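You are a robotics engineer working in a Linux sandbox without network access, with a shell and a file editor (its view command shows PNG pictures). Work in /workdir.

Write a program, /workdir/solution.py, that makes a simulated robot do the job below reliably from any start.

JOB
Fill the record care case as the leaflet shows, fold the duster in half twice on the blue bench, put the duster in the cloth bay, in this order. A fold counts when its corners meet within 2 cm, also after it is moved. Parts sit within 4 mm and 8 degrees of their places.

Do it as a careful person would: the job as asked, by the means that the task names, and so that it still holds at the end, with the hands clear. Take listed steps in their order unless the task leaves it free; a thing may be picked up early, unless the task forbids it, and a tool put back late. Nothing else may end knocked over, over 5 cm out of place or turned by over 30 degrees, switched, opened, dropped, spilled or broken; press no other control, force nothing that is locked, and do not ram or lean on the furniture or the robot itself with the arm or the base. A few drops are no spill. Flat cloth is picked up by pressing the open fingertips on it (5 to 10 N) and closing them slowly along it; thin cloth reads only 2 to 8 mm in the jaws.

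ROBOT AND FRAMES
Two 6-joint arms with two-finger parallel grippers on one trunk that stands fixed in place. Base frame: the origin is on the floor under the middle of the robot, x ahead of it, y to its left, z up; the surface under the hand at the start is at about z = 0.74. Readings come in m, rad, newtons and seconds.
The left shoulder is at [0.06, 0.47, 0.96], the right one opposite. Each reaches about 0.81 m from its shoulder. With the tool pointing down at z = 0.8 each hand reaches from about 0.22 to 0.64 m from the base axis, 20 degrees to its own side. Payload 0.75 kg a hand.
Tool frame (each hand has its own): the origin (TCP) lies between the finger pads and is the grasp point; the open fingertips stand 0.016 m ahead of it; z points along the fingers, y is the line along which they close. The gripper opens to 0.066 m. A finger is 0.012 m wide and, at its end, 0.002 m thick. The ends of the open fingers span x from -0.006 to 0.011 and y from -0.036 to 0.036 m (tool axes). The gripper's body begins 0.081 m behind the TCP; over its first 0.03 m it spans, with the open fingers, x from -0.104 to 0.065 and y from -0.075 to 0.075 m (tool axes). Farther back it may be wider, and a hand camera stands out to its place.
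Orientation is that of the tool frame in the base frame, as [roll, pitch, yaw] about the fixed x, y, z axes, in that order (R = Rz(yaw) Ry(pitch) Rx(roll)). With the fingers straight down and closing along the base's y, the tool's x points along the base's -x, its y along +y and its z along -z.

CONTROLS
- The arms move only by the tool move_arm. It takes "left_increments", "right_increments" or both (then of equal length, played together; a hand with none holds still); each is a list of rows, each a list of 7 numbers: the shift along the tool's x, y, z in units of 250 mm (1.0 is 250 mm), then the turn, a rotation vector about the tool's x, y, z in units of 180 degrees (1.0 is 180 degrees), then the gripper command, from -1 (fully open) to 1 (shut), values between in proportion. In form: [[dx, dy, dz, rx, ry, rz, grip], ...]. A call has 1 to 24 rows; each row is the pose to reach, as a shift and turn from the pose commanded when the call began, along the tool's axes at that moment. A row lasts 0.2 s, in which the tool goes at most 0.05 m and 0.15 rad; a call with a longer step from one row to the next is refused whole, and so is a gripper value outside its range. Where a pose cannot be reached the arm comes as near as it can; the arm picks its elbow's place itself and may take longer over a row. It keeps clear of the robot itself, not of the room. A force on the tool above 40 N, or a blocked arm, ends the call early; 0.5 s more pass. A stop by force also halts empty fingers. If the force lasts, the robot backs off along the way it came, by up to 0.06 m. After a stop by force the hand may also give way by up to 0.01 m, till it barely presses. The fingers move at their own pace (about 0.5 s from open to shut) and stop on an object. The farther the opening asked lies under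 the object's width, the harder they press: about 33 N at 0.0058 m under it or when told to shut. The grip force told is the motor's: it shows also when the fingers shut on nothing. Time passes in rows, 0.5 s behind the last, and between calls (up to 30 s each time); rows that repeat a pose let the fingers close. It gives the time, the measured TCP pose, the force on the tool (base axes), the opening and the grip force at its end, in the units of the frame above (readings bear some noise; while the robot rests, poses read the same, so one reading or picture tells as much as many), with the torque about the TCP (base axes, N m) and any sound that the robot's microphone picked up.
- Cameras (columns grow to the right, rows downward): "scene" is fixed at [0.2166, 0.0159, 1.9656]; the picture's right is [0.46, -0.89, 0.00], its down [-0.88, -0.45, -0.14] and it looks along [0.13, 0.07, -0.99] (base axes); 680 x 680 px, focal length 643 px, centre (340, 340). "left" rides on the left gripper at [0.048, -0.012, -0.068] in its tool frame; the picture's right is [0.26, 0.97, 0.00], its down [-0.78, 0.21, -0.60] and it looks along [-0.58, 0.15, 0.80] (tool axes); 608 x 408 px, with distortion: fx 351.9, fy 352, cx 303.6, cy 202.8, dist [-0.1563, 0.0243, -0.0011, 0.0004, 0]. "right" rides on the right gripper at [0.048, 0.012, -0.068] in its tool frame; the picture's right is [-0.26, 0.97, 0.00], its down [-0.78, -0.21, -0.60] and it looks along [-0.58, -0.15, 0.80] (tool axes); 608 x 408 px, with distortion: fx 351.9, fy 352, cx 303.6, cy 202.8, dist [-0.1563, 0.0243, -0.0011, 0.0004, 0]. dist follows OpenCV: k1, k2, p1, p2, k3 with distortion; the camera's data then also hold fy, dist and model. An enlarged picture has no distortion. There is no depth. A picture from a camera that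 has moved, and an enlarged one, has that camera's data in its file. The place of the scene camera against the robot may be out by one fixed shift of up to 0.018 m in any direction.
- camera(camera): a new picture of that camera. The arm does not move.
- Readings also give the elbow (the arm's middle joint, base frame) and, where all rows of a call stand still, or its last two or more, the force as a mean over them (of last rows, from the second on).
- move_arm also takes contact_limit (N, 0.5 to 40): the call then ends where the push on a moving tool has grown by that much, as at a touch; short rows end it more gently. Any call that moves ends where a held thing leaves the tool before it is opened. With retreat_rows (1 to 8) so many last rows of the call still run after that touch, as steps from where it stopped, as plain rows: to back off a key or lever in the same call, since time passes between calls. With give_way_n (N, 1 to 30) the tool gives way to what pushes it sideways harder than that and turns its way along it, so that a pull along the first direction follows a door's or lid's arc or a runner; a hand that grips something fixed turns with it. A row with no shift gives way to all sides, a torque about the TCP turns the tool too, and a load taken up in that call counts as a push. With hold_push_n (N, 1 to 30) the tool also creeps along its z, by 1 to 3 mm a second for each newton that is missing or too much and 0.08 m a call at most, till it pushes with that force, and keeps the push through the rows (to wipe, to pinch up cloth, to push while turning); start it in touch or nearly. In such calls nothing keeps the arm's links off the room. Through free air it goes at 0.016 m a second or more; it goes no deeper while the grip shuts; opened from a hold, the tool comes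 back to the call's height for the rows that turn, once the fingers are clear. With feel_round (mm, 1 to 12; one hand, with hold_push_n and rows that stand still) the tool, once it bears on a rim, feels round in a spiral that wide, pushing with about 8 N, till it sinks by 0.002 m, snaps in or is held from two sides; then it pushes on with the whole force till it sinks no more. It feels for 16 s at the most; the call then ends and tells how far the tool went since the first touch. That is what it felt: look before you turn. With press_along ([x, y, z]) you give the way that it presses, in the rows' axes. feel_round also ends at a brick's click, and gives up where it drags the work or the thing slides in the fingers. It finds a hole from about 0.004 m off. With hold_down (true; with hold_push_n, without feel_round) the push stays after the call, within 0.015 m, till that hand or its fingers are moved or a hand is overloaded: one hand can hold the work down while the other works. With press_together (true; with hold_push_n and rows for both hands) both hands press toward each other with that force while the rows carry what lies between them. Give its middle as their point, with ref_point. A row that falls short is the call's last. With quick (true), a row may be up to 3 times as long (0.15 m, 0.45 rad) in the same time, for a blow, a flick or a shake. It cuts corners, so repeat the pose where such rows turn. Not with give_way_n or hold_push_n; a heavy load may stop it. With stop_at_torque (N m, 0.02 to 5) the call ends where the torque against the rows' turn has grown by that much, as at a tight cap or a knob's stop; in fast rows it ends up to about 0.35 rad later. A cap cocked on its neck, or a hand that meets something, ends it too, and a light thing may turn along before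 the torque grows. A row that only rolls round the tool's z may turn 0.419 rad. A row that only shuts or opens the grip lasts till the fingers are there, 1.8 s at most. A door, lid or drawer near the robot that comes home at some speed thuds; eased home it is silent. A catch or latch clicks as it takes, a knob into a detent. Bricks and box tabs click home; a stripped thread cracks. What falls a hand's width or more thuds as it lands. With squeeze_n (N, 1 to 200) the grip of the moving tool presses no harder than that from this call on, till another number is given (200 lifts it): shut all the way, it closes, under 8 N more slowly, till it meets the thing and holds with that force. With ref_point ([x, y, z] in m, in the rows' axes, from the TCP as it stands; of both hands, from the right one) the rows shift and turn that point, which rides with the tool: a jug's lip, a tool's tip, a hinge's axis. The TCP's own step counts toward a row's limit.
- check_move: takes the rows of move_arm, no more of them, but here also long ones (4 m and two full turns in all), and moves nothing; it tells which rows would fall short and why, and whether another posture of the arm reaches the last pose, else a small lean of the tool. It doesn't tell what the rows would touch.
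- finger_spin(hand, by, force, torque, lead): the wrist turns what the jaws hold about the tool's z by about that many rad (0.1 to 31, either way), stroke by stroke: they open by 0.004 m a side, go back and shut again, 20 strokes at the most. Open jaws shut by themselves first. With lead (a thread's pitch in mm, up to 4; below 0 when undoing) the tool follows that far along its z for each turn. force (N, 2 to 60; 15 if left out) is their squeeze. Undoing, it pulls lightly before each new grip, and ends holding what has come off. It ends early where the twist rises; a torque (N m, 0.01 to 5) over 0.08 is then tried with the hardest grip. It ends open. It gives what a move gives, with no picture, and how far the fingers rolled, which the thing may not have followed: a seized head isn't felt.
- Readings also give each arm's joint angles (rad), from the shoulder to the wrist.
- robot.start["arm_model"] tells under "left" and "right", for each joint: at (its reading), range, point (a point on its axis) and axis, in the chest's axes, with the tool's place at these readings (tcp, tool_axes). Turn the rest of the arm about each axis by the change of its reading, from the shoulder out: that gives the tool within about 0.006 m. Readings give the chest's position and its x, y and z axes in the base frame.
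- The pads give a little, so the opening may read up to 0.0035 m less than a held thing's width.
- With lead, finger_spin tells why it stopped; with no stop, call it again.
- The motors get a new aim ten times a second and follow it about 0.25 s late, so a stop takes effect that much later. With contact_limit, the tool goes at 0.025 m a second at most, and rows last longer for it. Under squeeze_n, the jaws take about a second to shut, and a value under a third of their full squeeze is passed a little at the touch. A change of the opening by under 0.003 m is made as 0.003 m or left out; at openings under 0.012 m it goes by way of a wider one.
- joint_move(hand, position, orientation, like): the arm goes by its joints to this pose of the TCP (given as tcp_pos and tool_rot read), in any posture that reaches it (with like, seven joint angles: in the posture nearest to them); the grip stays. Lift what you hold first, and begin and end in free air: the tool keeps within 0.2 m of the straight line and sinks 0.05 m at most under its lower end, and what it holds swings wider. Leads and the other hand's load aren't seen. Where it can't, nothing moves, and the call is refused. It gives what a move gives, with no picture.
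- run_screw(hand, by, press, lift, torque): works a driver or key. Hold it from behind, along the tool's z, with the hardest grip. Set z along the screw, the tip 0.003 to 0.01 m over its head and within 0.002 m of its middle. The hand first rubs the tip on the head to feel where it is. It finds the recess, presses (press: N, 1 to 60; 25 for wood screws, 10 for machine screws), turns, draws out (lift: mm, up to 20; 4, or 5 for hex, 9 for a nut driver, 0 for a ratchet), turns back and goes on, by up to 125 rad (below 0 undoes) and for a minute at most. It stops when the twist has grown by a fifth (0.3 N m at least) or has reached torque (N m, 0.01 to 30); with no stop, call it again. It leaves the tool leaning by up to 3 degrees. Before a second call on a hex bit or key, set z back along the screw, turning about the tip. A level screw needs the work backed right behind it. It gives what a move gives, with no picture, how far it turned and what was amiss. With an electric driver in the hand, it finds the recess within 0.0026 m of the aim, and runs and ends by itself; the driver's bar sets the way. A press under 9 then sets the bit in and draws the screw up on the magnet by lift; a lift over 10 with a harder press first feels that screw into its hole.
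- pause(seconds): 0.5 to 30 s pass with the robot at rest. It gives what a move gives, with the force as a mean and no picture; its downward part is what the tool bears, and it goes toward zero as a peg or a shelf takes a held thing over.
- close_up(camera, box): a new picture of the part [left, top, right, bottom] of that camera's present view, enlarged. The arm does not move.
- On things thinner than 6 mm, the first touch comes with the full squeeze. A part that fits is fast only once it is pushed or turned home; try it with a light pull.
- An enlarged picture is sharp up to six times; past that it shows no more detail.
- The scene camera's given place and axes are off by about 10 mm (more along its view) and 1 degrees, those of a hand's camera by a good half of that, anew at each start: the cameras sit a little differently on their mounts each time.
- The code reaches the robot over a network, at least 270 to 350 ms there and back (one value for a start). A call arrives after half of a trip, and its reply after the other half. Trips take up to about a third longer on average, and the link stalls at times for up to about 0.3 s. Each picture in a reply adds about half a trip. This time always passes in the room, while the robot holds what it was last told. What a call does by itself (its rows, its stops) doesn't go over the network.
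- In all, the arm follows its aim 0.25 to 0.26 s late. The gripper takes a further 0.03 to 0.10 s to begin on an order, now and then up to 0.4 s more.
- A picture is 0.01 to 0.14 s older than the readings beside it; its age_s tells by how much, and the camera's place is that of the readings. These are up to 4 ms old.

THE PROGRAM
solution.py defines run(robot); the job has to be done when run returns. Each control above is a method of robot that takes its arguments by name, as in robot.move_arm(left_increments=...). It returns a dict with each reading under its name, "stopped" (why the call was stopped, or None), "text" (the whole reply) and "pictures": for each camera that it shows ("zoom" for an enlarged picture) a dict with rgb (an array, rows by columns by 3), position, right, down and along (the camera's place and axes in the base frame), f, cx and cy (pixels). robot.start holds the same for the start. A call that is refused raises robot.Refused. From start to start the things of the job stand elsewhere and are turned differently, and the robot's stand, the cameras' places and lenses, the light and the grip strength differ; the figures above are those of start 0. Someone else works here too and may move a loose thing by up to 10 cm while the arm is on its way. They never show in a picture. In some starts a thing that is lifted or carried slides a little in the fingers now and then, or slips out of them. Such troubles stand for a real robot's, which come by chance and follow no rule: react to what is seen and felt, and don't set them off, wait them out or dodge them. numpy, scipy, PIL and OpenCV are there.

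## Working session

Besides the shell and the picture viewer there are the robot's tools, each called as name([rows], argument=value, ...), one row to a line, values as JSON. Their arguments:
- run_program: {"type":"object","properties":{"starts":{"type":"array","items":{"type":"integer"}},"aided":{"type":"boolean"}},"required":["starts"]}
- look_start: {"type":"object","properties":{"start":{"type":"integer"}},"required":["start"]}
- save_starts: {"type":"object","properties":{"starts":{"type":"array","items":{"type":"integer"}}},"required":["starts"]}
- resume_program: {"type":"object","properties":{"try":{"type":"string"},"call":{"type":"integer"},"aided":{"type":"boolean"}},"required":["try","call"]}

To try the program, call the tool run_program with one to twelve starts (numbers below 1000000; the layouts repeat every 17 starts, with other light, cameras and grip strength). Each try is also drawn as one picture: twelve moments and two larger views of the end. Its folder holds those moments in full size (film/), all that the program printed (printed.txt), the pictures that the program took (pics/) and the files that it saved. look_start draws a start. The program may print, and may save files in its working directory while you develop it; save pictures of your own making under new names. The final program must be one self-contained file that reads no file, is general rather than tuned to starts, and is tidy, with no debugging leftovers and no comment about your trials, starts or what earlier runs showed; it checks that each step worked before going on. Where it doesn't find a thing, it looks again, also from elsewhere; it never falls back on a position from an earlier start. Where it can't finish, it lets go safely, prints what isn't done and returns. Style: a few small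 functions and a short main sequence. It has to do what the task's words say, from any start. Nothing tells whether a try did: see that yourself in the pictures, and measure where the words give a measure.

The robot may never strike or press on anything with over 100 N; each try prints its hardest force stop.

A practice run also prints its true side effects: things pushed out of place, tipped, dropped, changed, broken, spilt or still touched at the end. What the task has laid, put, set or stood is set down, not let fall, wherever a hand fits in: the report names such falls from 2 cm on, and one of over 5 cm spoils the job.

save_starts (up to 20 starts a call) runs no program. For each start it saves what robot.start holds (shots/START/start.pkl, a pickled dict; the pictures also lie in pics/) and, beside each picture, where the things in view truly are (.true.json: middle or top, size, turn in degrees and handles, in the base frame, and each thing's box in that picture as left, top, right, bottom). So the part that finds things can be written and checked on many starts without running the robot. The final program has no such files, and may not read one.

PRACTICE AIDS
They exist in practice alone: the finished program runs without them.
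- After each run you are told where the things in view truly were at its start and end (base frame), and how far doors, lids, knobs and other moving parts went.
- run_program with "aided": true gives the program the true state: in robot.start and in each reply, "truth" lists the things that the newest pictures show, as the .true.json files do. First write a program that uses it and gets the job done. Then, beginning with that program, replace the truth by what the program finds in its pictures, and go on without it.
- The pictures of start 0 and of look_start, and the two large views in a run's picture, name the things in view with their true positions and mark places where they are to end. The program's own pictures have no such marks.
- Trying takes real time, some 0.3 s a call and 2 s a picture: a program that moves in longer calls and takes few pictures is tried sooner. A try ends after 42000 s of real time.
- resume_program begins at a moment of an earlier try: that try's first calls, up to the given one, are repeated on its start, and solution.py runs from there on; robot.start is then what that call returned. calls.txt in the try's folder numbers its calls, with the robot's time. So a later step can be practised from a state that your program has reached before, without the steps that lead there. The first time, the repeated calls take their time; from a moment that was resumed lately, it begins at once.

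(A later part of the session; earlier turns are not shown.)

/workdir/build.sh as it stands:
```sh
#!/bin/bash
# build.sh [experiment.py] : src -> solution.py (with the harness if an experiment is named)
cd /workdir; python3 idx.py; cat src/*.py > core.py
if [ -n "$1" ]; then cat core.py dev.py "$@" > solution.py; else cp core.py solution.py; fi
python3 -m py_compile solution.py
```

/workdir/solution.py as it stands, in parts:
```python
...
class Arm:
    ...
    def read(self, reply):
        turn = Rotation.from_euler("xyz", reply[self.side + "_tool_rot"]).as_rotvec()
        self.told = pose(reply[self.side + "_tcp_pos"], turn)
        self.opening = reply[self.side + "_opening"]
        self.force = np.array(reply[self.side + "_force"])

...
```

```bash
cd /workdir && cat src/60_cloth.py
```

```text
# ---------------------------------------------------------------- seeing the duster

SIDE = 0.2995
HALF = SIDE / 2 + 0.02  # the most that a folded side may measure
Patch = namedtuple("Patch", "area border")  # points all over the duster, and along its edge where that is not hidden


def yellow_patch(view, middle, half, faint=0.5):
    """The duster as the view shows it within half of a point, with what its sheen makes faint; None if it does not."""
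    cell = half / 280
    ticks = np.arange(-half, half, cell)
    points = lift(grid(middle[0] + ticks, middle[1] + ticks), middle[2]).reshape(len(ticks), len(ticks), 3)
    pixels = view.project(points)
    yellow, known = -view.tints(pixels)[..., 1], view.shows(pixels)
    _, labels = cv2.connectedComponents(cv2.morphologyEx(((yellow > faint) & known).astype(np.uint8), cv2.MORPH_OPEN, np.ones((3, 3))))
    area = ((np.bincount(labels.ravel(), (yellow > 0.8).ravel()) * cell ** 2 > min(0.002, 0.1 * half ** 2))[labels] & (labels > 0)).astype(np.uint8)
    if not area.any():
        return None
    cv2.drawContours(area, cv2.findContours(area, cv2.RETR_EXTERNAL, cv2.CHAIN_APPROX_NONE)[0], -1, 1, -1)
    edge = cv2.morphologyEx(area, cv2.MORPH_GRADIENT, cv2.getStructuringElement(cv2.MORPH_CROSS, (3, 3)))
    return Patch(points[area > 0], points[edge & cv2.erode(known.astype(np.uint8), np.ones((7, 7)), borderValue=0) > 0])


def beside_case(scene, view):
    """The view with the case and its parts blanked out."""
    view = without(view, scene.places)
    hide(view, apply(scene.case, grid((-1, 1), (-1, 1), (0, 1)) * (*CASE, RIM)))
    return view


def four_corners(patch):
    """Corners of the straight sides that fit a patch, leftward round from the near right; None if a side is hidden."""
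    corners = cv2.boxPoints(cv2.minAreaRect(patch.area[:, :2].astype(np.float32))).astype(float)
    around = corners - corners.mean(0)
    corners, points = corners[np.argsort(np.arctan2(around[:, 1], around[:, 0]))], patch.border[:, :2]
    for width in (0.025, 0.012, 0.006):
        lines = []
        for start, end in zip(corners, np.roll(corners, -1, 0)):
            along, length = unit(end - start), np.linalg.norm(end - start)
            s, d = ((points - start) @ [[along[0], -along[1]], [along[1], along[0]]]).T
            side = (np.abs(d) < width) & (s > width) & (s < length - width)
            if side.sum() < 40 or np.ptp(s[side]) < 0.4 * length:
                return None
            dx, dy, x, y = cv2.fitLine(points[side].astype(np.float32) * 1000, cv2.DIST_HUBER, 0, 0.01, 0.001).ravel()
            lines.append(np.cross((x / 1000, y / 1000, 1), (dx, dy, 0)))
        crossings = np.cross(np.roll(lines, 1, 0), lines)
        corners = crossings[:, :2] / crossings[:, 2:]
    return lift(corners, BENCH)


def overview(scene):
    """A new picture of the fixed camera."""
    view = View(scene.robot.camera(camera="scene")["pictures"]["scene"])
    view.T = scene.whole.T
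    return view


def find_duster(scene, view):
    return yellow_patch(beside_case(scene, view), scene.case[:3, 3] + (0.1, 0.3, 0), 0.55)


def see_duster(scene, arm):
    """Its corners as this hand's camera sees them, looking from other sides where that is needed."""
    scene.latest = overview(scene)
    patch = find_duster(scene, scene.latest)
    for attempt, turn in enumerate(TURNS):
        area = patch.area if patch else apply(scene.case, lift(grid((-0.1, 0.2), (0.2, 0.6)), 0))
        middle, size = (area.min(0) + area.max(0)) / 2, np.ptp(area, axis=0).max()
        if view := look_at(scene, arm, middle, 0.25 + 0.75 * size + 0.05 * min(attempt, 2), turn):
            patch = yellow_patch(beside_case(scene, view), middle, 0.6 * size + 0.08)
            if patch and (corners := four_corners(patch)) is not None:
                park(scene, arm)
                return corners
    raise Unfinished("the duster's outline was not found")


def duster_moved(scene):
    """Whether the fixed camera now shows it where the bench was bare, or bare bench where it was."""
    views = scene.latest, overview(scene)
    patches = [find_duster(scene, view) for view in views]
    return any(patch and shows_bench(view, patch.area[None, ::3]).mean() > 0.02 for patch, view in zip(patches, views[::-1]))


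def spans(corners):
    """Its two lengths away from the robot and its two lengths across."""
    return np.linalg.norm(corners[[[1, 2], [3, 2]]] - corners[[[0, 3], [0, 1]]], axis=-1)


def edge_touch(corners, side, inset):
    """The touch inside the middle of a side, heading inward; the sides are right, far, left and near."""
    start, end = corners[side], corners[(side + 1) % 4]
    inward = np.cross((0, 0, 1), unit(end - start))
    return np.r_[(start + end) / 2 + inset * inward, bearing(inward), 0, 0]


# ---------------------------------------------------------------- handling cloth
# A touch is where the fingertips are, their heading, and how they lean ahead and to the left (as tangents).

def touch_at(frame, x, y, z, yaw, ahead=0, left=0):
    return np.r_[apply(frame, (x, y, z)), heading(frame) + yaw, ahead, left]


def touching(touch):
    """The tool pose for a touch."""
    ahead, left = flat(0, 0, 0, touch[3])[:3, :2].T
    z = unit(touch[4] * ahead + touch[5] * left - (0, 0, 1))
    y, T = unit(left - z * (left @ z)), np.eye(4)
    T[:3, :3] = np.c_[np.cross(y, z), y, z]
    return raised(pose(touch[:3]) @ T, 0.0085 * abs(T[2, 0])) @ pose(-PAD)


def present_touch(arm, near):
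    """The touch of a hand as it stands, with its heading counted near to this angle."""
    T = arm.T
    yaw = bearing(T[:3, 1] - T[:3, 2] * T[2, 1] / T[2, 2]) - QUARTER_TURN
    lean = apply(flat(0, 0, 0, -yaw), T[:3, 2] / -T[2, 2])[:2]
    return np.r_[apply(raised(T, -0.0085 * abs(T[2, 0])), PAD), near + (yaw - near + np.pi) % (2 * np.pi) - np.pi, lean]


def reaching(arm, touch, level):
    """That pose, leaning farther where the arm's reach needs it; level turns the hand so that it need not roll."""
    out = unit(apply(flat(0, 0, 0, -touch[3]), touch[:3] - arm.foot[:3, 3])[:2])
    against = min(out @ unit(touch[4:]), 0) * min(np.linalg.norm(touch[4:]) / 0.3, 1)
    more = (np.arctan(out[1] / out[0]), np.sign(out[0]), 0) if level else (0, *unit(out - against * unit(touch[4:])))
    for lean in np.tan(np.arange(0, 1.25, 0.01)):
        T = touching(touch + lean * np.r_[0, 0, 0, more])
        if arm.joints(T)[2] > 0.7 and arm.joints(T)[1] < 1.15:
            return T
    raise Unfinished("the duster is out of the %s hand's reach" % arm.side)


def joint_paths(routes, step, level=False):
    """Each arm's way along its route of touches, all in step."""
    legs = [np.linalg.norm(np.diff(route, axis=0) * np.repeat([1, 0.15], 3), axis=1) for route in routes.values()]
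    marks = np.r_[0, np.cumsum(np.max(legs, axis=0))]
    ticks = np.linspace(0, marks[-1], int(marks[-1] / step) + 2)[1:]
    between = {arm: np.transpose([np.interp(ticks, marks, column) for column in np.transpose(route)]) for arm, route in routes.items()}
    return {arm: [arm.joints(reaching(arm, touch, level)) for touch in touches] for arm, touches in between.items()}


def pushing(aim, push):
    """The joint aim with as much on top as makes the soft joints press straight down by push newtons."""
    levers = [forward(aim)[2, 3] - forward(aim + step)[2, 3] for step in 1e-4 * np.eye(6)]
    return aim + push * GIVE * levers / 1e-4


def press(scene, touches, openings, pushes):
    """Press the open fingertips on the cloth; gives the joint aims that keep them so."""
    poses, aims = {arm: reaching(arm, touch, True) for arm, touch in touches.items()}, {}
    if any(hand_room(scene, T, opening, None) < 0.001 for T, opening in zip(poses.values(), openings)):
        raise Unfinished("there is no room for the hand at the duster")
    for (arm, T), opening, push in zip(poses.items(), openings, pushes):
        arm.grip = opening
        travel(scene, arm, raised(T, 0.04))
        down = arm.leads([arm.joints(raised(T, height)) for height in np.linspace(0.036, 0, 13)], False)
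        aims[arm] = down + [pushing(down[-1], push * share) for share in (0.5, 1, 1, 1)]
    if duster_moved(scene):
        raise Retry("the duster is not where it was")
    play(aims)
    return {arm: rows[-1] for arm, rows in aims.items()}


def set_jaws(aims, openings):
    """Take the jaws to these openings at these aims. Cloth that shifts in them can end a call early."""
    for arm, opening in zip(aims, openings):
        arm.grip = opening
    for _ in range(2):
        with suppress(Retry):
            return play({arm: [aim] for arm, aim in aims.items()})


def holds_cloth(arm):
    return arm.grip == 0 and arm.opening > 0.0008


def carry(routes, step=0.015):
    """Take the pinched cloth from where the hands are along their routes."""
    paths = joint_paths({arm: [present_touch(arm, route[0][3]), *route] for arm, route in routes.items()}, step)
    for _ in range(4):
        try:
            play({arm: arm.leads(path, True) for arm, path in paths.items()})
            paths = None
        except Retry:
            done = sum(np.linalg.norm(np.array(path) - arm.q, axis=1) for arm, path in paths.items()).argmin()
            paths = {arm: path[done:] for arm, path in paths.items()}
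        if not all(map(holds_cloth, routes)):
            raise Retry("the duster is not in the jaws")
        if not paths:
            return
    raise Retry("an arm is held up")


def ruck(scene, touches, openings, pushes):
    """Push up a low wave in all layers, and leave it standing."""
    aims = press(scene, touches, openings, pushes)
    for gathered in np.linspace(0, 0.0165, 5)[1:]:
        set_jaws(aims, openings - gathered)
    with suppress(Retry):
        play({arm: arm.leads(arm.line(arm.T, raised(arm.T, 0.03), 0.005), True) for arm in touches})
    scene.latest = overview(scene)


def pinch(scene, touches, openings, pushes, creep=0, steps=10):
    """Press on the cloth, shut the jaws along it while the touches creep by so much, and lift the tips clear."""
    aims = press(scene, touches, openings, pushes)
    ways = {arm: arm.joints(reaching(arm, touch + creep, True)) - arm.joints(reaching(arm, touch, True)) for arm, touch in touches.items()}
    for share in np.r_[1:steps + 1, steps] / steps:
        set_jaws({arm: aims[arm] + share * ways[arm] for arm in aims}, np.multiply(openings, 1 - share))
    carry({arm: [present_touch(arm, touch[3]) + (0, 0, 0.01, 0, 0, 0)] for arm, touch in touches.items()}, 0.004)


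def pinch_wave(scene, touches, openings, pushes):
    """Pinch a wave in one go, before its inner layer can sink away.

    The left jaws go astride its crest, which their camera shows jutting out at the duster's edge.
    """
    (_, left), cell = touches, 0.00025
    view, frame = left.look(), flat(*touches[left][:4])
    outs, asides = np.arange(0, 0.016, cell), np.arange(-0.011, 0.011, cell)
    points = apply(frame, lift(grid(outs, asides), 0.018)).reshape(len(outs), len(asides), 3)
    juts = cell * (view.tints(view.project(points))[..., 1] < -0.45).sum(0)
    crest = np.average(asides, weights=np.maximum(juts - juts.max() + 0.001, 0))
    touches[left][:3] = apply(frame, (max(juts.max() - 0.011, -0.003), crest - 0.0003, 0))
    pinch(scene, touches, openings, pushes, steps=1)


def release(scene, arms):
    """Open the jaws slowly where they are, and take the hands away."""
    aims = {arm: backward(inv(arm.shoulder) @ arm.aim) for arm in arms if arm.grip == 0}
    for opening in (0.008, 0.014, 0.02):
        set_jaws(aims, (opening, opening))
    for arm in arms:
        persist(arm.follow, arm.line(arm.T, raised(arm.T, 0.04), 0.006))
    for arm in arms:
        park(scene, arm)


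def slide(scene, touches, goal):
    """Pull the cloth over the bench under the first hand's open fingertips; a second hand holds it down."""
    press(scene, touches, [OPEN, OPEN], [5, 20])
    arm, start = next(iter(touches.items()))
    path = [arm.q] + joint_paths({arm: [start, goal]}, 0.008, True)[arm]
    ways = np.clip(np.diff(path, axis=0) / 0.0012, -1, 1)
    ways[:, 1] = 1
    aims = [pushing(arm.lead(q, way), 5) for q, way in zip(path[1:], ways)]
    play({arm: aims + aims[-1:]})
    release(scene, touches)


# ---------------------------------------------------------------- folding the duster
# Both hands pinch the ends of the fold line and lift it, so that the halves hang side by side. They are laid down
# trailing, as a layer that is pushed keeps a wave; the second time they are drawn up over the bench's edge.
# Two layers are first rucked up with wide jaws, or the pinch would take the upper one alone.
# Pairs of figures are for the right and the left hand. The routes are the right hand's touches: in the folding frame
# for the folds, in the case's frame into the bay.

SPREAD = np.array([0.17, 0.19])  # the middle of the duster before it is folded
LUMP = 0.006  # more than this in the jaws is no plain fold
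Grip = namedtuple("Grip", "action nearer openings pushes")
Fold = namedtuple("Fold", "insets leans grips thickness route")
ONE_LAYER = [Grip(pinch, nearer=(0.001, 0.001), openings=(0.04, 0.04), pushes=(14, 14))]
TWO_LAYERS = [Grip(ruck, nearer=(0.0055, 0.0003), openings=(0.057, 0.0525), pushes=(25, 27)),
              Grip(pinch_wave, nearer=(0.0015, 0), openings=(0.028, 0.028), pushes=(22, 20))]
FIRST_FOLD = Fold(insets=(0.01, 0.012), leans=(0.45, 0), grips=ONE_LAYER, thickness=0.0008, route=[
    (0.14, 0.065, 0.16, 1.27, 0.5, 0), (0.108, 0.095, 0.16, 0.97, 0.5, 0), (0.073, 0.145, 0.16, 0.67, 0.5, 0),
    (0.03, 0.216, 0.147, 0.3, 0.4, 0.1), (0.032, 0.178, 0.125, 0.23, 0.3, 0.1), (0.035, 0.135, 0.095, 0.15, 0.2, 0.1),
    (0.037, 0.098, 0.06, 0.09, 0.1, 0.1), (0.04, 0.069, 0.025, 0.05, 0.1, 0.1), (0.04, 0.049, 0.004, 0.02, 0.1, 0.1)])
SECOND_FOLD = Fold(insets=(0.0145, 0.011), leans=(0.5, -0.25), grips=TWO_LAYERS, thickness=0.0021, route=[
    (-0.03, 0.061, 0.15, QUARTER_TURN, 0.5, 0.2), (-0.03, 0.061, 0.04, QUARTER_TURN, 0.5, 0.4),
    (0.02, 0.061, 0.012, QUARTER_TURN, 0.5, 0.3), (0.15, 0.061, 0.005, QUARTER_TURN, 0.5, 0.3)])
INTO_BAY = [
    (0.04, 0.222, 0.052, 0.68, 0.3, 0.3), (0.066, 0.172, 0.052, 0.3, 0.3, 0.3), (0.05, 0.13, 0.042, -0.08, 0.3, 0.2),
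    (0, 0.086, 0.024, -0.45, 0.3, 0.2), (-0.056, 0.026, 0.014, -0.62, 0.3, 0.2)]


def folding_frame(scene, left, right):
    """A frame on the bench's near edge, between the arms and clear of the case's left wall."""
    leftmost = apply(scene.case, lift(outline(CASE, 0, 0.01)[0], 0))[:, 1].max()
    return flat(scene.edge, max(leftmost, (left.foot + right.foot)[1, 3] / 2 + 0.02), BENCH)


def next_pull(frame, corners):
    """The pull by one side that the open duster needs to lie flat and square where both hands reach it, if any."""
    slack, off = SIDE - spans(corners).min(1), SPREAD - apply(inv(frame), corners.mean(0))[:2]
    askew = abs(edge_touch(corners, 0, 0)[3] - QUARTER_TURN)
    if slack.max() < 0.011 and np.abs(off).max() < 0.015 and askew < 0.08:
        return None
    axis = slack.argmax() if slack.max() > 0.011 else np.abs(off).argmax()
    outward = np.eye(2)[axis] * np.sign(off[axis])
    start = edge_touch(corners, int(np.round(bearing(outward) / QUARTER_TURN) + 1) % 4, 0.04)
    goal = touch_at(frame, *SPREAD + (SIDE / 2 - 0.04) * outward, 0, bearing(-outward))
    goal[:2] += outward * max(slack[axis] + 0.005 - (goal - start)[:2] @ outward, 0)
    for touch in (start, goal):
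        touch[3] = (touch[3] + 0.75 * np.pi) % np.pi - 0.75 * np.pi
    return start, goal


def smooth(scene, left, right, corners, slack):
    """Take a wave out of the once folded duster: one hand holds its near end, the other draws the far end away."""
    away = unit(corners[1:3].sum(0) - corners[[0, 3]].sum(0))
    start = np.r_[edge_touch(corners, 1, 0.05)[:3], bearing(away), 0, 0]
    hold = np.r_[edge_touch(corners, 3, 0.05)[:3], bearing(away) + QUARTER_TURN, 0.5, 0]
    slide(scene, {left: start, right: hold}, start + np.r_[(slack - 0.002) * away, 0, 0, 0])


def line_ends(scene, left, right, corners, way, grip):
    """The touches at the ends of the fold line; the right one lies farther in where the case is in its way."""
    for inset in way.insets[0] + np.arange(0, 0.013, 0.002):
        touch = edge_touch(corners, 0, inset) + (-grip.nearer[0], 0, 0, 0, way.leans[0], 0)
        if hand_room(scene, reaching(right, touch, True), grip.openings[0], None) > 0.001:
            break
    return {right: touch, left: np.r_[edge_touch(corners, 2, way.insets[1])[:3] - (grip.nearer[1], 0, 0), touch[3], way.leans[1], 0]}


def fold(scene, left, right, corners, way):
    """Fold the duster along the line from the middle of its right side to the middle of its left side."""
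    for grip in way.grips:
        grip.action(scene, line_ends(scene, left, right, corners, way, grip), grip.openings, grip.pushes)
    if not way.thickness < left.opening < LUMP:
        raise Retry("the left jaws have missed a layer, or hold a lump")
    lifted = {arm: present_touch(arm, QUARTER_TURN) + (0, 0, 0.15, 0, 0, 0) for arm in (right, left)}
    carry({arm: [touch] for arm, touch in lifted.items()})
    for arm, touch in lifted.items():
        arm.trim = arm.trim + arm.joints(reaching(arm, touch, False)) - arm.q
    width = np.linalg.norm((lifted[left] - lifted[right])[:2]) + 0.004
    route = [touch_at(folding_frame(scene, left, right), *touch) for touch in way.route]
    carry({right: route, left: [touch + (width * np.cos(touch[3]), width * np.sin(touch[3]), 0, 0, way.leans[1] - touch[4], 0) for touch in route]})
    release(scene, [left, right])


def fold_twice(scene, arms):
    """Look at the duster and take the next step with it, till it lies folded in four."""
    left, right = arms
    for _ in range(16):
        corners = see_duster(scene, left)
        lengths = spans(corners).max(1)
        folded = lengths < 0.7 * SIDE
        if (lengths[folded] > HALF).any():
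            raise Unfinished("the duster's corners do not meet")
        if folded.all():
            return
        try:
            if folded.any() and (slack := SIDE - spans(corners)[0].min()) > 0.008:
                smooth(scene, left, right, corners, slack)
            elif folded.any():
                fold(scene, left, right, corners, SECOND_FOLD)
            elif pull := next_pull(folding_frame(scene, left, right), corners):
                slide(scene, {left: pull[0]}, pull[1])
            else:
                fold(scene, left, right, corners, FIRST_FOLD)
        except Retry:
            release(scene, arms)
    raise Unfinished("the duster could not be folded")


# ---------------------------------------------------------------- putting the duster in its bay

def corner_tip(scene, arm, guess, inward):
    """Where a corner's tip is, from two close views, as it may stand up."""
    crossings, points = [], []
    for turn in (-0.6, 0.4):
        view = look_at(scene, arm, guess + 0.01 * inward, 0.18, turn)
        patch = view and yellow_patch(beside_case(scene, view), guess + 0.03 * inward, 0.07)
        if patch is None:
            raise Retry("the duster's corner is not where it was")
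        depths = patch.area @ inward
        points.append(patch.area[depths < depths.min() + 0.001].mean(0))
        ray = unit(points[-1] - view.T[:3, 3])
        crossings.append(np.eye(3) - np.outer(ray, ray))
    return np.r_[np.linalg.solve(sum(crossings), sum(map(np.dot, crossings, points)))[:2], BENCH]


def draw_in(scene, arm, bite):
    """Take the closed corner, where all layers join, and draw the duster in a curve over the wall into the bay.

    One finger holds the layers down; the other, a little lower, sweeps the tip up against it.
    A small bite takes all layers, where a large one would take only the upper two.
    """
    corners = see_duster(scene, arm)
    inward = unit(corners[3] - corners[1])
    ahead, tip = np.cross(inward, (0, 0, 1)), corner_tip(scene, arm, corners[1], inward)
    opening = bite + 0.005
    touch = np.r_[tip + (bite - opening / 2) * inward + 0.007 * ahead, bearing(ahead), 0.2, 0.05]
    pinch(scene, {arm: touch}, [opening], [20], np.r_[(opening / 2 + 0.002) * inward, 0, 0, 0.07])
    carry({arm: [touch_at(scene.case, *touch) for touch in INTO_BAY]}, 0.01)


def in_bay(scene, arm):
    """Whether the hand's camera shows the duster inside the bay, no larger than a neat quarter."""
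    middle = apply(scene.case, (*BAY[0], FLOOR + 0.004))
    view = look_at(scene, arm, middle + (0, 0.03, 0), 0.42, 0)
    patch = view and yellow_patch(without(view, scene.places), middle, 0.2, faint=0.65)
    park(scene, arm)
    if patch is None:
        return False
    size = cv2.minAreaRect(patch.area[:, :2].astype(np.float32))[1]
    return within(BAY, apply(inv(scene.case), patch.area)).min() > -0.012 and max(size) < HALF


def stow(scene, arms):
    """Lay the folded duster in the bay, and see that all is in its place."""
    right = arms[1]
    for bite in (0.02, 0.023, 0.026, 0.03):
        survey(scene, arms)
        try:
            draw_in(scene, right, bite)
            break
        except Retry:
            continue
        finally:
            release(scene, [right])
    survey(scene, arms)
    if not in_bay(scene, right):
        raise Unfinished("the duster does not lie folded in its bay")
    for part in PARTS:
        if not scene.seated(part):
            raise Unfinished("the %s has left its pocket" % part.name)
```

```bash
cd /workdir && ./build.sh && wc -l solution.py && python3 -c "import ast;ast.parse(open('solution.py').read())" && cp -r src bak/src_204 && cp solution.py bak/solution_204.py; cat src/70_main.py
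```

```text
1829 solution.py


# ---------------------------------------------------------------- the job

def get_ready(robot, arms):
    """Clear the fixed camera's view, find the case, and calibrate both arms on it."""
    eye = robot.start["pictures"]["scene"]["position"]
    for postures in zip(*[parkings(arm, eye) for arm in arms]):
        for arm, q in zip(arms, postures):
            arm.parking = q
            persist(arm.swing_aside)
        with suppress(Unfinished):
            scene = Scene(robot)
            break
    else:
        raise Unfinished("the case was not found")
    for arm in arms:
        calibrate(arm, scene.case)
        persist(arm.swing_aside)
    return scene


def give_up(arm):
    """Set down what the hand holds, let go and lift the hand clear."""
    def rows(heights):
        return {arm.side + "_increments": [arm.row(raised(arm.aim, height)) for height in heights]}

    with suppress(arm.robot.Refused):
        if arm.grip == 0:
            arm.robot.move_arm(**rows(np.linspace(-0.01, -0.24, 24)), contact_limit=15)
            arm.grip = min(arm.opening + 2 * EASE + 0.004, OPEN)
            arm.robot.move_arm(**rows([0, 0, 0]))
        if arm.T[2, 3] < SAFE:
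            arm.robot.move_arm(**rows(np.linspace(0.01, 0.12, 12)))


def run(robot):
    arms = [Arm(robot, "left"), Arm(robot, "right")]
    steps = {"fill the case": pack, "fold the duster twice": fold_twice, "put the duster in its bay": stow}
    try:
        scene = get_ready(robot, arms)
        for name, step in list(steps.items()):
            step(scene, arms)
            del steps[name]
    except (Unfinished, Retry, robot.Refused) as trouble:
        for arm in arms:
            give_up(arm)
        print("Stopped: %s. Not done: %s." % (trouble, "; ".join(steps)))
```

run_program(starts=[230,231,232,233,234,235,236,237,238,239,240,241])

```text
start 230: the program ran to its end; ended at 1392 s after 543 calls; force stops 0; side effects: none; picture: runs/204_start230/film.png
truly, at the start (base frame, m): wash bottle middle [0.633, -0.164, 0.788], turned -69.0 degrees; stylus fluid bottle middle [0.696, -0.206, 0.771], turned -76.0 degrees; stylus brush middle [0.576, -0.208, 0.761], turned -60.0 degrees; record weight middle [0.643, -0.058, 0.762], turned -104.0 degrees; single adapter middle [0.543, -0.125, 0.754], turned -114.0 degrees; bubble level middle [0.55, -0.278, 0.753], turned -62.0 degrees; record brush middle [0.564, 0.064, 0.755], turned -78.0 degrees; spare stylus pod middle [0.644, -0.343, 0.756], turned -113.0 degrees; duster middle [0.47, 0.271, 0.742], its own corners [[0.301, 0.39, 0.741], [0.341, 0.115, 0.741], [0.637, 0.146, 0.741], [0.594, 0.439, 0.741]], 98% lying open; blue bench top [0.625, 0.1, 0.74], turned -90.0 degrees; cloth bay top [0.4, -0.071, 0.746], turned -90.0 degrees
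truly, at the end (base frame, m): wash bottle middle [0.469, -0.201, 0.794], turned -23.0 degrees; stylus fluid bottle middle [0.47, -0.255, 0.777], turned -29.0 degrees; stylus brush middle [0.47, -0.308, 0.767], turned 1.0 degrees; record weight middle [0.403, -0.204, 0.768], turned -103.0 degrees; single adapter middle [0.403, -0.263, 0.76], turned -54.0 degrees; bubble level middle [0.402, -0.313, 0.759], turned 27.0 degrees; record brush middle [0.337, -0.225, 0.761], turned -90.0 degrees; spare stylus pod middle [0.337, -0.308, 0.762], turned -180.0 degrees; duster middle [0.346, 0.145, 0.743], its own corners [[0.274, 0.218, 0.741], [0.268, 0.197, 0.744], [0.268, 0.199, 0.742], [0.275, 0.22, 0.741]], 27% lying open; blue bench top [0.625, 0.1, 0.74], turned -90.0 degrees; cloth bay top [0.402, -0.071, 0.746], turned -90.0 degrees
Stopped: the duster's corners do not meet. Not done: fold the duster twice; put the duster in its bay.

start 231: the program ran to its end; ended at 968 s after 395 calls; force stops 0; side effects: none; picture: runs/204_start231/film.png
truly, at the start (base frame, m): wash bottle middle [0.626, -0.09, 0.788], turned -96.0 degrees; stylus fluid bottle middle [0.606, -0.249, 0.771], turned -94.0 degrees; stylus brush middle [0.486, -0.365, 0.761], turned -86.0 degrees; record weight middle [0.555, -0.09, 0.762], turned -82.0 degrees; single adapter middle [0.629, -0.157, 0.754], turned -88.0 degrees; bubble level middle [0.549, -0.235, 0.753], turned -74.0 degrees; record brush middle [0.542, 0.041, 0.755], turned -88.0 degrees; spare stylus pod middle [0.611, -0.318, 0.756], turned -96.0 degrees; duster middle [0.47, 0.271, 0.742], its own corners [[0.301, 0.39, 0.741], [0.341, 0.115, 0.741], [0.637, 0.146, 0.741], [0.594, 0.438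, 0.741]], 98% lying open; blue bench top [0.625, 0.1, 0.74], turned -90.0 degrees; cloth bay top [0.4, -0.071, 0.746], turned -90.0 degrees; record care case middle [0.4, -0.155, 0.755], turned -90.0 degrees
truly, at the end (base frame, m): wash bottle middle [0.466, -0.202, 0.794], turned -52.0 degrees; stylus fluid bottle middle [0.467, -0.256, 0.777], turned -109.0 degrees; stylus brush middle [0.466, -0.31, 0.767], turned -83.0 degrees; record weight middle [0.4, -0.204, 0.768], turned -53.0 degrees; single adapter middle [0.4, -0.263, 0.76], turned 152.0 degrees; bubble level middle [0.4, -0.313, 0.759], turned 16.0 degrees; record brush middle [0.335, -0.224, 0.761], turned -90.0 degrees; spare stylus pod middle [0.335, -0.308, 0.762], turned 0.0 degrees; duster middle [0.401, -0.069, 0.75], its own corners [[0.473, 0.0, 0.747], [0.469, 0.0, 0.749], [0.47, 0.002, 0.748], [0.471, 0.001, 0.747]], 26% lying open; blue bench top [0.625, 0.1, 0.74], turned -90.0 degrees; cloth bay top [0.4, -0.071, 0.746], turned -90.0 degrees

start 232: the program ran to its end; ended at 980 s after 388 calls; force stops 0; side effects: none; picture: runs/204_start232/film.png
truly, at the start (base frame, m): wash bottle middle [0.615, -0.135, 0.788], turned -82.0 degrees; stylus fluid bottle middle [0.616, -0.207, 0.771], turned -72.0 degrees; stylus brush middle [0.572, -0.339, 0.761], turned -104.0 degrees; record weight middle [0.55, -0.083, 0.762], turned -79.0 degrees; single adapter middle [0.558, -0.165, 0.754], turned -93.0 degrees; bubble level middle [0.545, -0.278, 0.753], turned -67.0 degrees; record brush middle [0.564, 0.022, 0.755], turned -92.0 degrees; spare stylus pod middle [0.611, -0.286, 0.756], turned -49.0 degrees; duster middle [0.47, 0.271, 0.742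], its own corners [[0.301, 0.39, 0.741], [0.341, 0.115, 0.741], [0.637, 0.146, 0.741], [0.594, 0.438, 0.741]], 98% lying open; blue bench top [0.625, 0.1, 0.74], turned -90.0 degrees; cloth bay top [0.4, -0.071, 0.746], turned -90.0 degrees; record care case middle [0.4, -0.155, 0.755], turned -90.0 degrees
truly, at the end (base frame, m): wash bottle middle [0.467, -0.2, 0.794], turned -111.0 degrees; stylus fluid bottle middle [0.466, -0.256, 0.777], turned -116.0 degrees; stylus brush middle [0.466, -0.309, 0.767], turned -27.0 degrees; record weight middle [0.401, -0.203, 0.768], turned -32.0 degrees; single adapter middle [0.401, -0.263, 0.76], turned -42.0 degrees; bubble level middle [0.4, -0.314, 0.759], turned 9.0 degrees; record brush middle [0.334, -0.225, 0.761], turned -89.0 degrees; spare stylus pod middle [0.335, -0.308, 0.762], turned 0.0 degrees; duster middle [0.399, -0.07, 0.748], its own corners [[0.475, -0.003, 0.747], [0.468, -0.002, 0.749], [0.47, 0.0, 0.748], [0.472, -0.002, 0.747]], 26% lying open; blue bench top [0.625, 0.1, 0.74], turned -90.0 degrees; cloth bay top [0.4, -0.071, 0.746], turned -90.0 degrees

start 233: the program ran to its end; ended at 1039 s after 413 calls; force stops 0; side effects: none; picture: runs/204_start233/film.png
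truly, at the start (base frame, m): wash bottle middle [0.63, -0.158, 0.788], turned -56.0 degrees; stylus fluid bottle middle [0.603, -0.238, 0.771], turned -107.0 degrees; stylus brush middle [0.643, -0.224, 0.761], turned -90.0 degrees; record weight middle [0.63, -0.063, 0.762], turned -98.0 degrees; single adapter middle [0.547, -0.183, 0.754], turned -65.0 degrees; bubble level middle [0.534, -0.263, 0.753], turned -95.0 degrees; record brush middle [0.571, 0.073, 0.755], turned -97.0 degrees; spare stylus pod middle [0.634, -0.311, 0.756], turned -86.0 degrees; duster middle [0.47, 0.271, 0.742], its own corners [[0.301, 0.39, 0.741], [0.341, 0.115, 0.741], [0.637, 0.146, 0.741], [0.594, 0.438, 0.741]], 98% lying open; blue bench top [0.625, 0.1, 0.74], turned -90.0 degrees; cloth bay top [0.4, -0.071, 0.746], turned -90.0 degrees; record care case middle [0.4, -0.155, 0.755], turned -90.0 degrees
truly, at the end (base frame, m): wash bottle middle [0.466, -0.202, 0.794], turned -10.0 degrees; stylus fluid bottle middle [0.467, -0.256, 0.777], turned -136.0 degrees; stylus brush middle [0.467, -0.308, 0.767], turned -29.0 degrees; record weight middle [0.4, -0.204, 0.768], turned -67.0 degrees; single adapter middle [0.4, -0.264, 0.76], turned 11.0 degrees; bubble level middle [0.399, -0.313, 0.759], turned -6.0 degrees; record brush middle [0.334, -0.224, 0.761], turned -90.0 degrees; spare stylus pod middle [0.335, -0.309, 0.762], turned 0.0 degrees; duster middle [0.411, -0.08, 0.748], its own corners [[0.491, -0.023, 0.747], [0.492, -0.024, 0.75], [0.493, -0.019, 0.749], [0.491, -0.024, 0.748]], 26% lying open; blue bench top [0.625, 0.1, 0.74], turned -90.0 degrees; cloth bay top [0.4, -0.071, 0.746], turned -90.0 degrees

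start 234: the program ran to its end; ended at 1210 s after 482 calls; force stops 0; side effects: none; picture: runs/204_start234/film.png
truly, at the start (base frame, m): wash bottle middle [0.638, -0.094, 0.788], turned -111.0 degrees; stylus fluid bottle middle [0.619, -0.221, 0.771], turned -73.0 degrees; stylus brush middle [0.531, -0.366, 0.761], turned -85.0 degrees; record weight middle [0.562, -0.07, 0.762], turned -89.0 degrees; single adapter middle [0.553, -0.191, 0.754], turned -86.0 degrees; bubble level middle [0.539, -0.275, 0.753], turned -87.0 degrees; record brush middle [0.565, 0.021, 0.755], turned -96.0 degrees; spare stylus pod middle [0.662, -0.292, 0.756], turned -109.0 degrees; duster middle [0.47, 0.271, 0.742], its own corners [[0.301, 0.39, 0.741], [0.341, 0.115, 0.741], [0.637, 0.146, 0.741], [0.594, 0.438, 0.741]], 98% lying open; blue bench top [0.625, 0.1, 0.74], turned -90.0 degrees; cloth bay top [0.4, -0.071, 0.746], turned -90.0 degrees; record care case middle [0.4, -0.155, 0.755], turned -90.0 degrees
truly, at the end (base frame, m): wash bottle middle [0.465, -0.199, 0.794], turned -36.0 degrees; stylus fluid bottle middle [0.466, -0.256, 0.777], turned -118.0 degrees; stylus brush middle [0.466, -0.307, 0.767], turned 35.0 degrees; record weight middle [0.398, -0.202, 0.768], turned -59.0 degrees; single adapter middle [0.4, -0.263, 0.76], turned 13.0 degrees; bubble level middle [0.4, -0.312, 0.759], turned 4.0 degrees; record brush middle [0.334, -0.224, 0.761], turned -90.0 degrees; spare stylus pod middle [0.334, -0.311, 0.767], turned 1.0 degrees; duster middle [0.401, -0.07, 0.748], its own corners [[0.478, -0.007, 0.747], [0.476, -0.006, 0.749], [0.477, -0.003, 0.748], [0.476, -0.003, 0.747]], 26% lying open; blue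 bench top [0.625, 0.1, 0.74], turned -90.0 degrees; cloth bay top [0.398, -0.07, 0.746], turned -90.0 degrees

start 235: the program ran to its end; ended at 1033 s after 411 calls; force stops 0; side effects: none; picture: runs/204_start235/film.png
truly, at the start (base frame, m): wash bottle middle [0.625, -0.059, 0.788], turned -72.0 degrees; stylus fluid bottle middle [0.605, -0.256, 0.771], turned -117.0 degrees; stylus brush middle [0.532, -0.353, 0.761], turned -94.0 degrees; record weight middle [0.547, -0.085, 0.762], turned -90.0 degrees; single adapter middle [0.579, -0.169, 0.754], turned -84.0 degrees; bubble level middle [0.556, -0.246, 0.753], turned -100.0 degrees; record brush middle [0.548, 0.013, 0.755], turned -105.0 degrees; spare stylus pod middle [0.615, -0.315, 0.756], turned -105.0 degrees; duster middle [0.47, 0.271, 0.742], its own corners [[0.301, 0.39, 0.741], [0.341, 0.115, 0.741], [0.637, 0.146, 0.741], [0.594, 0.438, 0.741]], 98% lying open; blue bench top [0.625, 0.1, 0.74], turned -90.0 degrees; cloth bay top [0.4, -0.071, 0.746], turned -90.0 degrees; record care case middle [0.4, -0.155, 0.755], turned -90.0 degrees
truly, at the end (base frame, m): wash bottle middle [0.466, -0.2, 0.794], turned 48.0 degrees; stylus fluid bottle middle [0.467, -0.256, 0.777], turned -133.0 degrees; stylus brush middle [0.467, -0.308, 0.767], turned 26.0 degrees; record weight middle [0.4, -0.204, 0.768], turned -60.0 degrees; single adapter middle [0.4, -0.265, 0.76], turned -25.0 degrees; bubble level middle [0.4, -0.313, 0.759], turned 5.0 degrees; record brush middle [0.335, -0.224, 0.761], turned -90.0 degrees; spare stylus pod middle [0.335, -0.308, 0.762], turned -90.0 degrees; duster middle [0.393, -0.059, 0.748], its own corners [[0.46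, 0.013, 0.747], [0.459, 0.014, 0.75], [0.459, 0.017, 0.748], [0.46, 0.016, 0.748]], 27% lying open; blue bench top [0.625, 0.1, 0.74], turned -90.0 degrees; cloth bay top [0.4, -0.071, 0.746], turned -90.0 degrees

start 236: the program ran to its end; ended at 1004 s after 398 calls; force stops 0; side effects: none; picture: runs/204_start236/film.png
truly, at the start (base frame, m): wash bottle middle [0.535, -0.074, 0.788], turned -87.0 degrees; stylus fluid bottle middle [0.601, -0.242, 0.771], turned -55.0 degrees; stylus brush middle [0.53, -0.347, 0.761], turned -104.0 degrees; record weight middle [0.599, -0.072, 0.762], turned -87.0 degrees; single adapter middle [0.55, -0.168, 0.754], turned -98.0 degrees; bubble level middle [0.639, -0.189, 0.753], turned -92.0 degrees; record brush middle [0.595, 0.032, 0.755], turned -62.0 degrees; spare stylus pod middle [0.613, -0.309, 0.756], turned -64.0 degrees; duster middle [0.47, 0.271, 0.742], its own corners [[0.301, 0.39, 0.741], [0.341, 0.115, 0.741], [0.637, 0.146, 0.741], [0.594, 0.438, 0.741]], 98% lying open; blue bench top [0.625, 0.1, 0.74], turned -90.0 degrees; cloth bay top [0.4, -0.071, 0.746], turned -90.0 degrees; record care case middle [0.4, -0.155, 0.755], turned -90.0 degrees
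truly, at the end (base frame, m): wash bottle middle [0.468, -0.201, 0.794], turned -101.0 degrees; stylus fluid bottle middle [0.468, -0.256, 0.777], turned -85.0 degrees; stylus brush middle [0.467, -0.308, 0.767], turned 2.0 degrees; record weight middle [0.401, -0.204, 0.768], turned -54.0 degrees; single adapter middle [0.401, -0.264, 0.76], turned -23.0 degrees; bubble level middle [0.401, -0.312, 0.759], turned 132.0 degrees; record brush middle [0.335, -0.224, 0.761], turned -90.0 degrees; spare stylus pod middle [0.335, -0.309, 0.762], turned 0.0 degrees; duster middle [0.384, -0.047, 0.752], its own corners [[0.425, 0.026, 0.776], [0.426, 0.024, 0.78], [0.425, 0.025, 0.78], [0.424, 0.026, 0.778]], 24% lying open; blue bench top [0.625, 0.1, 0.74], turned -90.0 degrees; cloth bay top [0.4, -0.07, 0.746], turned -90.0 degrees

start 237: the program ran to its end; ended at 1183 s after 482 calls; force stops 0; side effects: none; picture: runs/204_start237/film.png
truly, at the start (base frame, m): wash bottle middle [0.649, -0.145, 0.788], turned -81.0 degrees; stylus fluid bottle middle [0.598, -0.219, 0.771], turned -103.0 degrees; stylus brush middle [0.595, -0.339, 0.761], turned -55.0 degrees; record weight middle [0.63, -0.061, 0.762], turned -107.0 degrees; single adapter middle [0.55, -0.142, 0.754], turned -84.0 degrees; bubble level middle [0.562, -0.269, 0.753], turned -77.0 degrees; record brush middle [0.574, 0.05, 0.755], turned -65.0 degrees; spare stylus pod middle [0.635, -0.287, 0.756], turned -115.0 degrees; duster middle [0.47, 0.271, 0.742], its own corners [[0.301, 0.39, 0.741], [0.341, 0.115, 0.741], [0.637, 0.146, 0.741], [0.594, 0.438, 0.741]], 98% lying open; blue bench top [0.625, 0.1, 0.74], turned -90.0 degrees; cloth bay top [0.4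, -0.071, 0.746], turned -90.0 degrees; record care case middle [0.4, -0.155, 0.755], turned -90.0 degrees
truly, at the end (base frame, m): wash bottle middle [0.466, -0.201, 0.794], turned -21.0 degrees; stylus fluid bottle middle [0.467, -0.256, 0.777], turned -118.0 degrees; stylus brush middle [0.466, -0.309, 0.767], turned 35.0 degrees; record weight middle [0.401, -0.203, 0.768], turned -61.0 degrees; single adapter middle [0.4, -0.264, 0.76], turned -24.0 degrees; bubble level middle [0.4, -0.313, 0.759], turned -18.0 degrees; record brush middle [0.335, -0.224, 0.761], turned -90.0 degrees; spare stylus pod middle [0.335, -0.308, 0.762], turned 180.0 degrees; duster middle [0.408, -0.079, 0.751], its own corners [[0.478, -0.015, 0.747], [0.481, -0.015, 0.75], [0.48, -0.013, 0.749], [0.48, -0.013, 0.747]], 25% lying open; blue bench top [0.625, 0.1, 0.74], turned -90.0 degrees; cloth bay top [0.4, -0.071, 0.746], turned -90.0 degrees

start 238: the program ran to its end; ended at 1068 s after 429 calls; force stops 0; side effects: none; picture: runs/204_start238/film.png
truly, at the start (base frame, m): wash bottle middle [0.679, -0.132, 0.788], turned -106.0 degrees; stylus fluid bottle middle [0.601, -0.178, 0.771], turned -86.0 degrees; stylus brush middle [0.559, -0.227, 0.761], turned -109.0 degrees; record weight middle [0.554, -0.098, 0.762], turned -86.0 degrees; single adapter middle [0.544, -0.159, 0.754], turned -90.0 degrees; bubble level middle [0.65, -0.189, 0.753], turned -57.0 degrees; record brush middle [0.554, 0.023, 0.755], turned -112.0 degrees; spare stylus pod middle [0.631, -0.328, 0.756], turned -48.0 degrees; duster middle [0.47, 0.271, 0.742], its own corners [[0.301, 0.39, 0.741], [0.341, 0.115, 0.741], [0.637, 0.146, 0.741],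 [0.594, 0.439, 0.741]], 98% lying open; blue bench top [0.625, 0.1, 0.74], turned -90.0 degrees; cloth bay top [0.4, -0.071, 0.746], turned -90.0 degrees; record care case middle [0.4, -0.155, 0.755], turned -90.0 degrees
truly, at the end (base frame, m): wash bottle middle [0.468, -0.2, 0.794], turned -151.0 degrees; stylus fluid bottle middle [0.468, -0.255, 0.777], turned -116.0 degrees; stylus brush middle [0.47, -0.308, 0.767], turned -33.0 degrees; record weight middle [0.403, -0.204, 0.768], turned -116.0 degrees; single adapter middle [0.403, -0.265, 0.76], turned -30.0 degrees; bubble level middle [0.402, -0.313, 0.759], turned -149.0 degrees; record brush middle [0.336, -0.225, 0.761], turned -89.0 degrees; spare stylus pod middle [0.338, -0.311, 0.762], turned -180.0 degrees; duster middle [0.384, -0.064, 0.752], its own corners [[0.44, 0.016, 0.747], [0.436, 0.013, 0.752], [0.43, 0.022, 0.755], [0.426, 0.024, 0.755]], 25% lying open; blue bench top [0.625, 0.1, 0.74], turned -90.0 degrees; cloth bay top [0.401, -0.071, 0.746], turned -90.0 degrees

start 239: the program ran to its end; ended at 970 s after 390 calls; force stops 0; side effects: none; picture: runs/204_start239/film.png
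truly, at the start (base frame, m): wash bottle middle [0.651, -0.145, 0.788], turned -109.0 degrees; stylus fluid bottle middle [0.597, -0.24, 0.771], turned -86.0 degrees; stylus brush middle [0.54, -0.373, 0.761], turned -102.0 degrees; record weight middle [0.619, -0.072, 0.762], turned -94.0 degrees; single adapter middle [0.542, -0.129, 0.754], turned -108.0 degrees; bubble level middle [0.643, -0.209, 0.753], turned -93.0 degrees; record brush middle [0.581, 0.018, 0.755], turned -45.0 degrees; spare stylus pod middle [0.547, -0.257, 0.756], turned -78.0 degrees; duster middle [0.47, 0.271, 0.742], its own corners [[0.301, 0.39, 0.741], [0.341, 0.115, 0.741], [0.637, 0.146, 0.741], [0.594, 0.439, 0.741]], 98% lying open; blue bench top [0.625, 0.1, 0.74], turned -90.0 degrees; cloth bay top [0.4, -0.071, 0.746], turned -90.0 degrees; record care case middle [0.4, -0.155, 0.755], turned -90.0 degrees
truly, at the end (base frame, m): wash bottle middle [0.466, -0.2, 0.794], turned -154.0 degrees; stylus fluid bottle middle [0.467, -0.256, 0.777], turned -102.0 degrees; stylus brush middle [0.466, -0.308, 0.767], turned 18.0 degrees; record weight middle [0.4, -0.205, 0.768], turned -65.0 degrees; single adapter middle [0.399, -0.264, 0.76], turned -44.0 degrees; bubble level middle [0.401, -0.312, 0.759], turned 146.0 degrees; record brush middle [0.334, -0.224, 0.761], turned -89.0 degrees; spare stylus pod middle [0.335, -0.308, 0.762], turned 1.0 degrees; duster middle [0.397, -0.069, 0.752], its own corners [[0.454, 0.007, 0.747], [0.455, 0.009, 0.749], [0.456, 0.01, 0.748], [0.452, 0.011, 0.747]], 25% lying open; blue bench top [0.625, 0.1, 0.74], turned -90.0 degrees; cloth bay top [0.4, -0.071, 0.746], turned -90.0 degrees

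start 240: the program ran to its end; ended at 1138 s after 443 calls; force stops 0; side effects: none; picture: runs/204_start240/film.png
truly, at the start (base frame, m): wash bottle middle [0.595, -0.103, 0.788], turned -98.0 degrees; stylus fluid bottle middle [0.651, -0.128, 0.771], turned -69.0 degrees; stylus brush middle [0.581, -0.349, 0.761], turned -61.0 degrees; record weight middle [0.64, -0.028, 0.762], turned -97.0 degrees; single adapter middle [0.561, -0.18, 0.754], turned -74.0 degrees; bubble level middle [0.638, -0.187, 0.753], turned -108.0 degrees; record brush middle [0.568, 0.007, 0.755], turned -88.0 degrees; spare stylus pod middle [0.586, -0.261, 0.756], turned -70.0 degrees; duster middle [0.47, 0.271, 0.742], its own corners [[0.301, 0.39, 0.741], [0.341, 0.115, 0.741], [0.637, 0.146, 0.741], [0.594, 0.438, 0.741]], 98% lying open; blue bench top [0.625, 0.1, 0.74], turned -90.0 degrees; cloth bay top [0.4, -0.071, 0.746], turned -90.0 degrees; record care case middle [0.4, -0.155, 0.755], turned -90.0 degrees
truly, at the end (base frame, m): wash bottle middle [0.467, -0.201, 0.794], turned -98.0 degrees; stylus fluid bottle middle [0.467, -0.256, 0.777], turned -129.0 degrees; stylus brush middle [0.467, -0.309, 0.767], turned -17.0 degrees; record weight middle [0.4, -0.204, 0.768], turned -96.0 degrees; single adapter middle [0.4, -0.263, 0.76], turned -14.0 degrees; bubble level middle [0.401, -0.312, 0.759], turned 132.0 degrees; record brush middle [0.335, -0.224, 0.761], turned -90.0 degrees; spare stylus pod middle [0.335, -0.308, 0.762], turned 0.0 degrees; duster middle [0.41, -0.079, 0.75], its own corners [[0.484, -0.017, 0.747], [0.488, -0.019, 0.75], [0.489, -0.016, 0.748], [0.482, -0.014, 0.747]], 26% lying open; blue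 bench top [0.625, 0.1, 0.74], turned -90.0 degrees; cloth bay top [0.4, -0.071, 0.746], turned -90.0 degrees

start 241: the program ran to its end; ended at 1247 s after 505 calls; force stops 0; side effects: none; picture: runs/204_start241/film.png
truly, at the start (base frame, m): wash bottle middle [0.613, -0.144, 0.788], turned -91.0 degrees; stylus fluid bottle middle [0.612, -0.245, 0.771], turned -79.0 degrees; stylus brush middle [0.549, -0.333, 0.761], turned -105.0 degrees; record weight middle [0.571, -0.071, 0.762], turned -89.0 degrees; single adapter middle [0.557, -0.194, 0.754], turned -79.0 degrees; bubble level middle [0.56, -0.271, 0.753], turned -114.0 degrees; record brush middle [0.599, 0.037, 0.755], turned -92.0 degrees; spare stylus pod middle [0.618, -0.326, 0.756], turned -89.0 degrees; duster middle [0.47, 0.271, 0.742], its own corners [[0.301, 0.39, 0.741], [0.341, 0.115, 0.741], [0.637, 0.146, 0.741], [0.594, 0.438, 0.741]], 98% lying open; blue bench top [0.625, 0.1, 0.74], turned -90.0 degrees; cloth bay top [0.4, -0.071, 0.746], turned -90.0 degrees; record care case middle [0.4, -0.155, 0.755], turned -90.0 degrees
truly, at the end (base frame, m): wash bottle middle [0.467, -0.2, 0.794], turned -76.0 degrees; stylus fluid bottle middle [0.468, -0.256, 0.777], turned -154.0 degrees; stylus brush middle [0.467, -0.308, 0.767], turned -11.0 degrees; record weight middle [0.401, -0.203, 0.768], turned -43.0 degrees; single adapter middle [0.4, -0.263, 0.76], turned 9.0 degrees; bubble level middle [0.401, -0.313, 0.759], turned -24.0 degrees; record brush middle [0.335, -0.224, 0.761], turned 90.0 degrees; spare stylus pod middle [0.336, -0.308, 0.762], turned -180.0 degrees; duster middle [0.388, -0.044, 0.752], its own corners [[0.454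, 0.025, 0.773], [0.432, 0.024, 0.775], [0.433, 0.027, 0.778], [0.434, 0.028, 0.778]], 26% lying open; blue bench top [0.625, 0.1, 0.74], turned -90.0 degrees; cloth bay top [0.401, -0.07, 0.746], turned -90.0 degrees
Stopped: the duster does not lie folded in its bay. Not done: put the duster in its bay.
```

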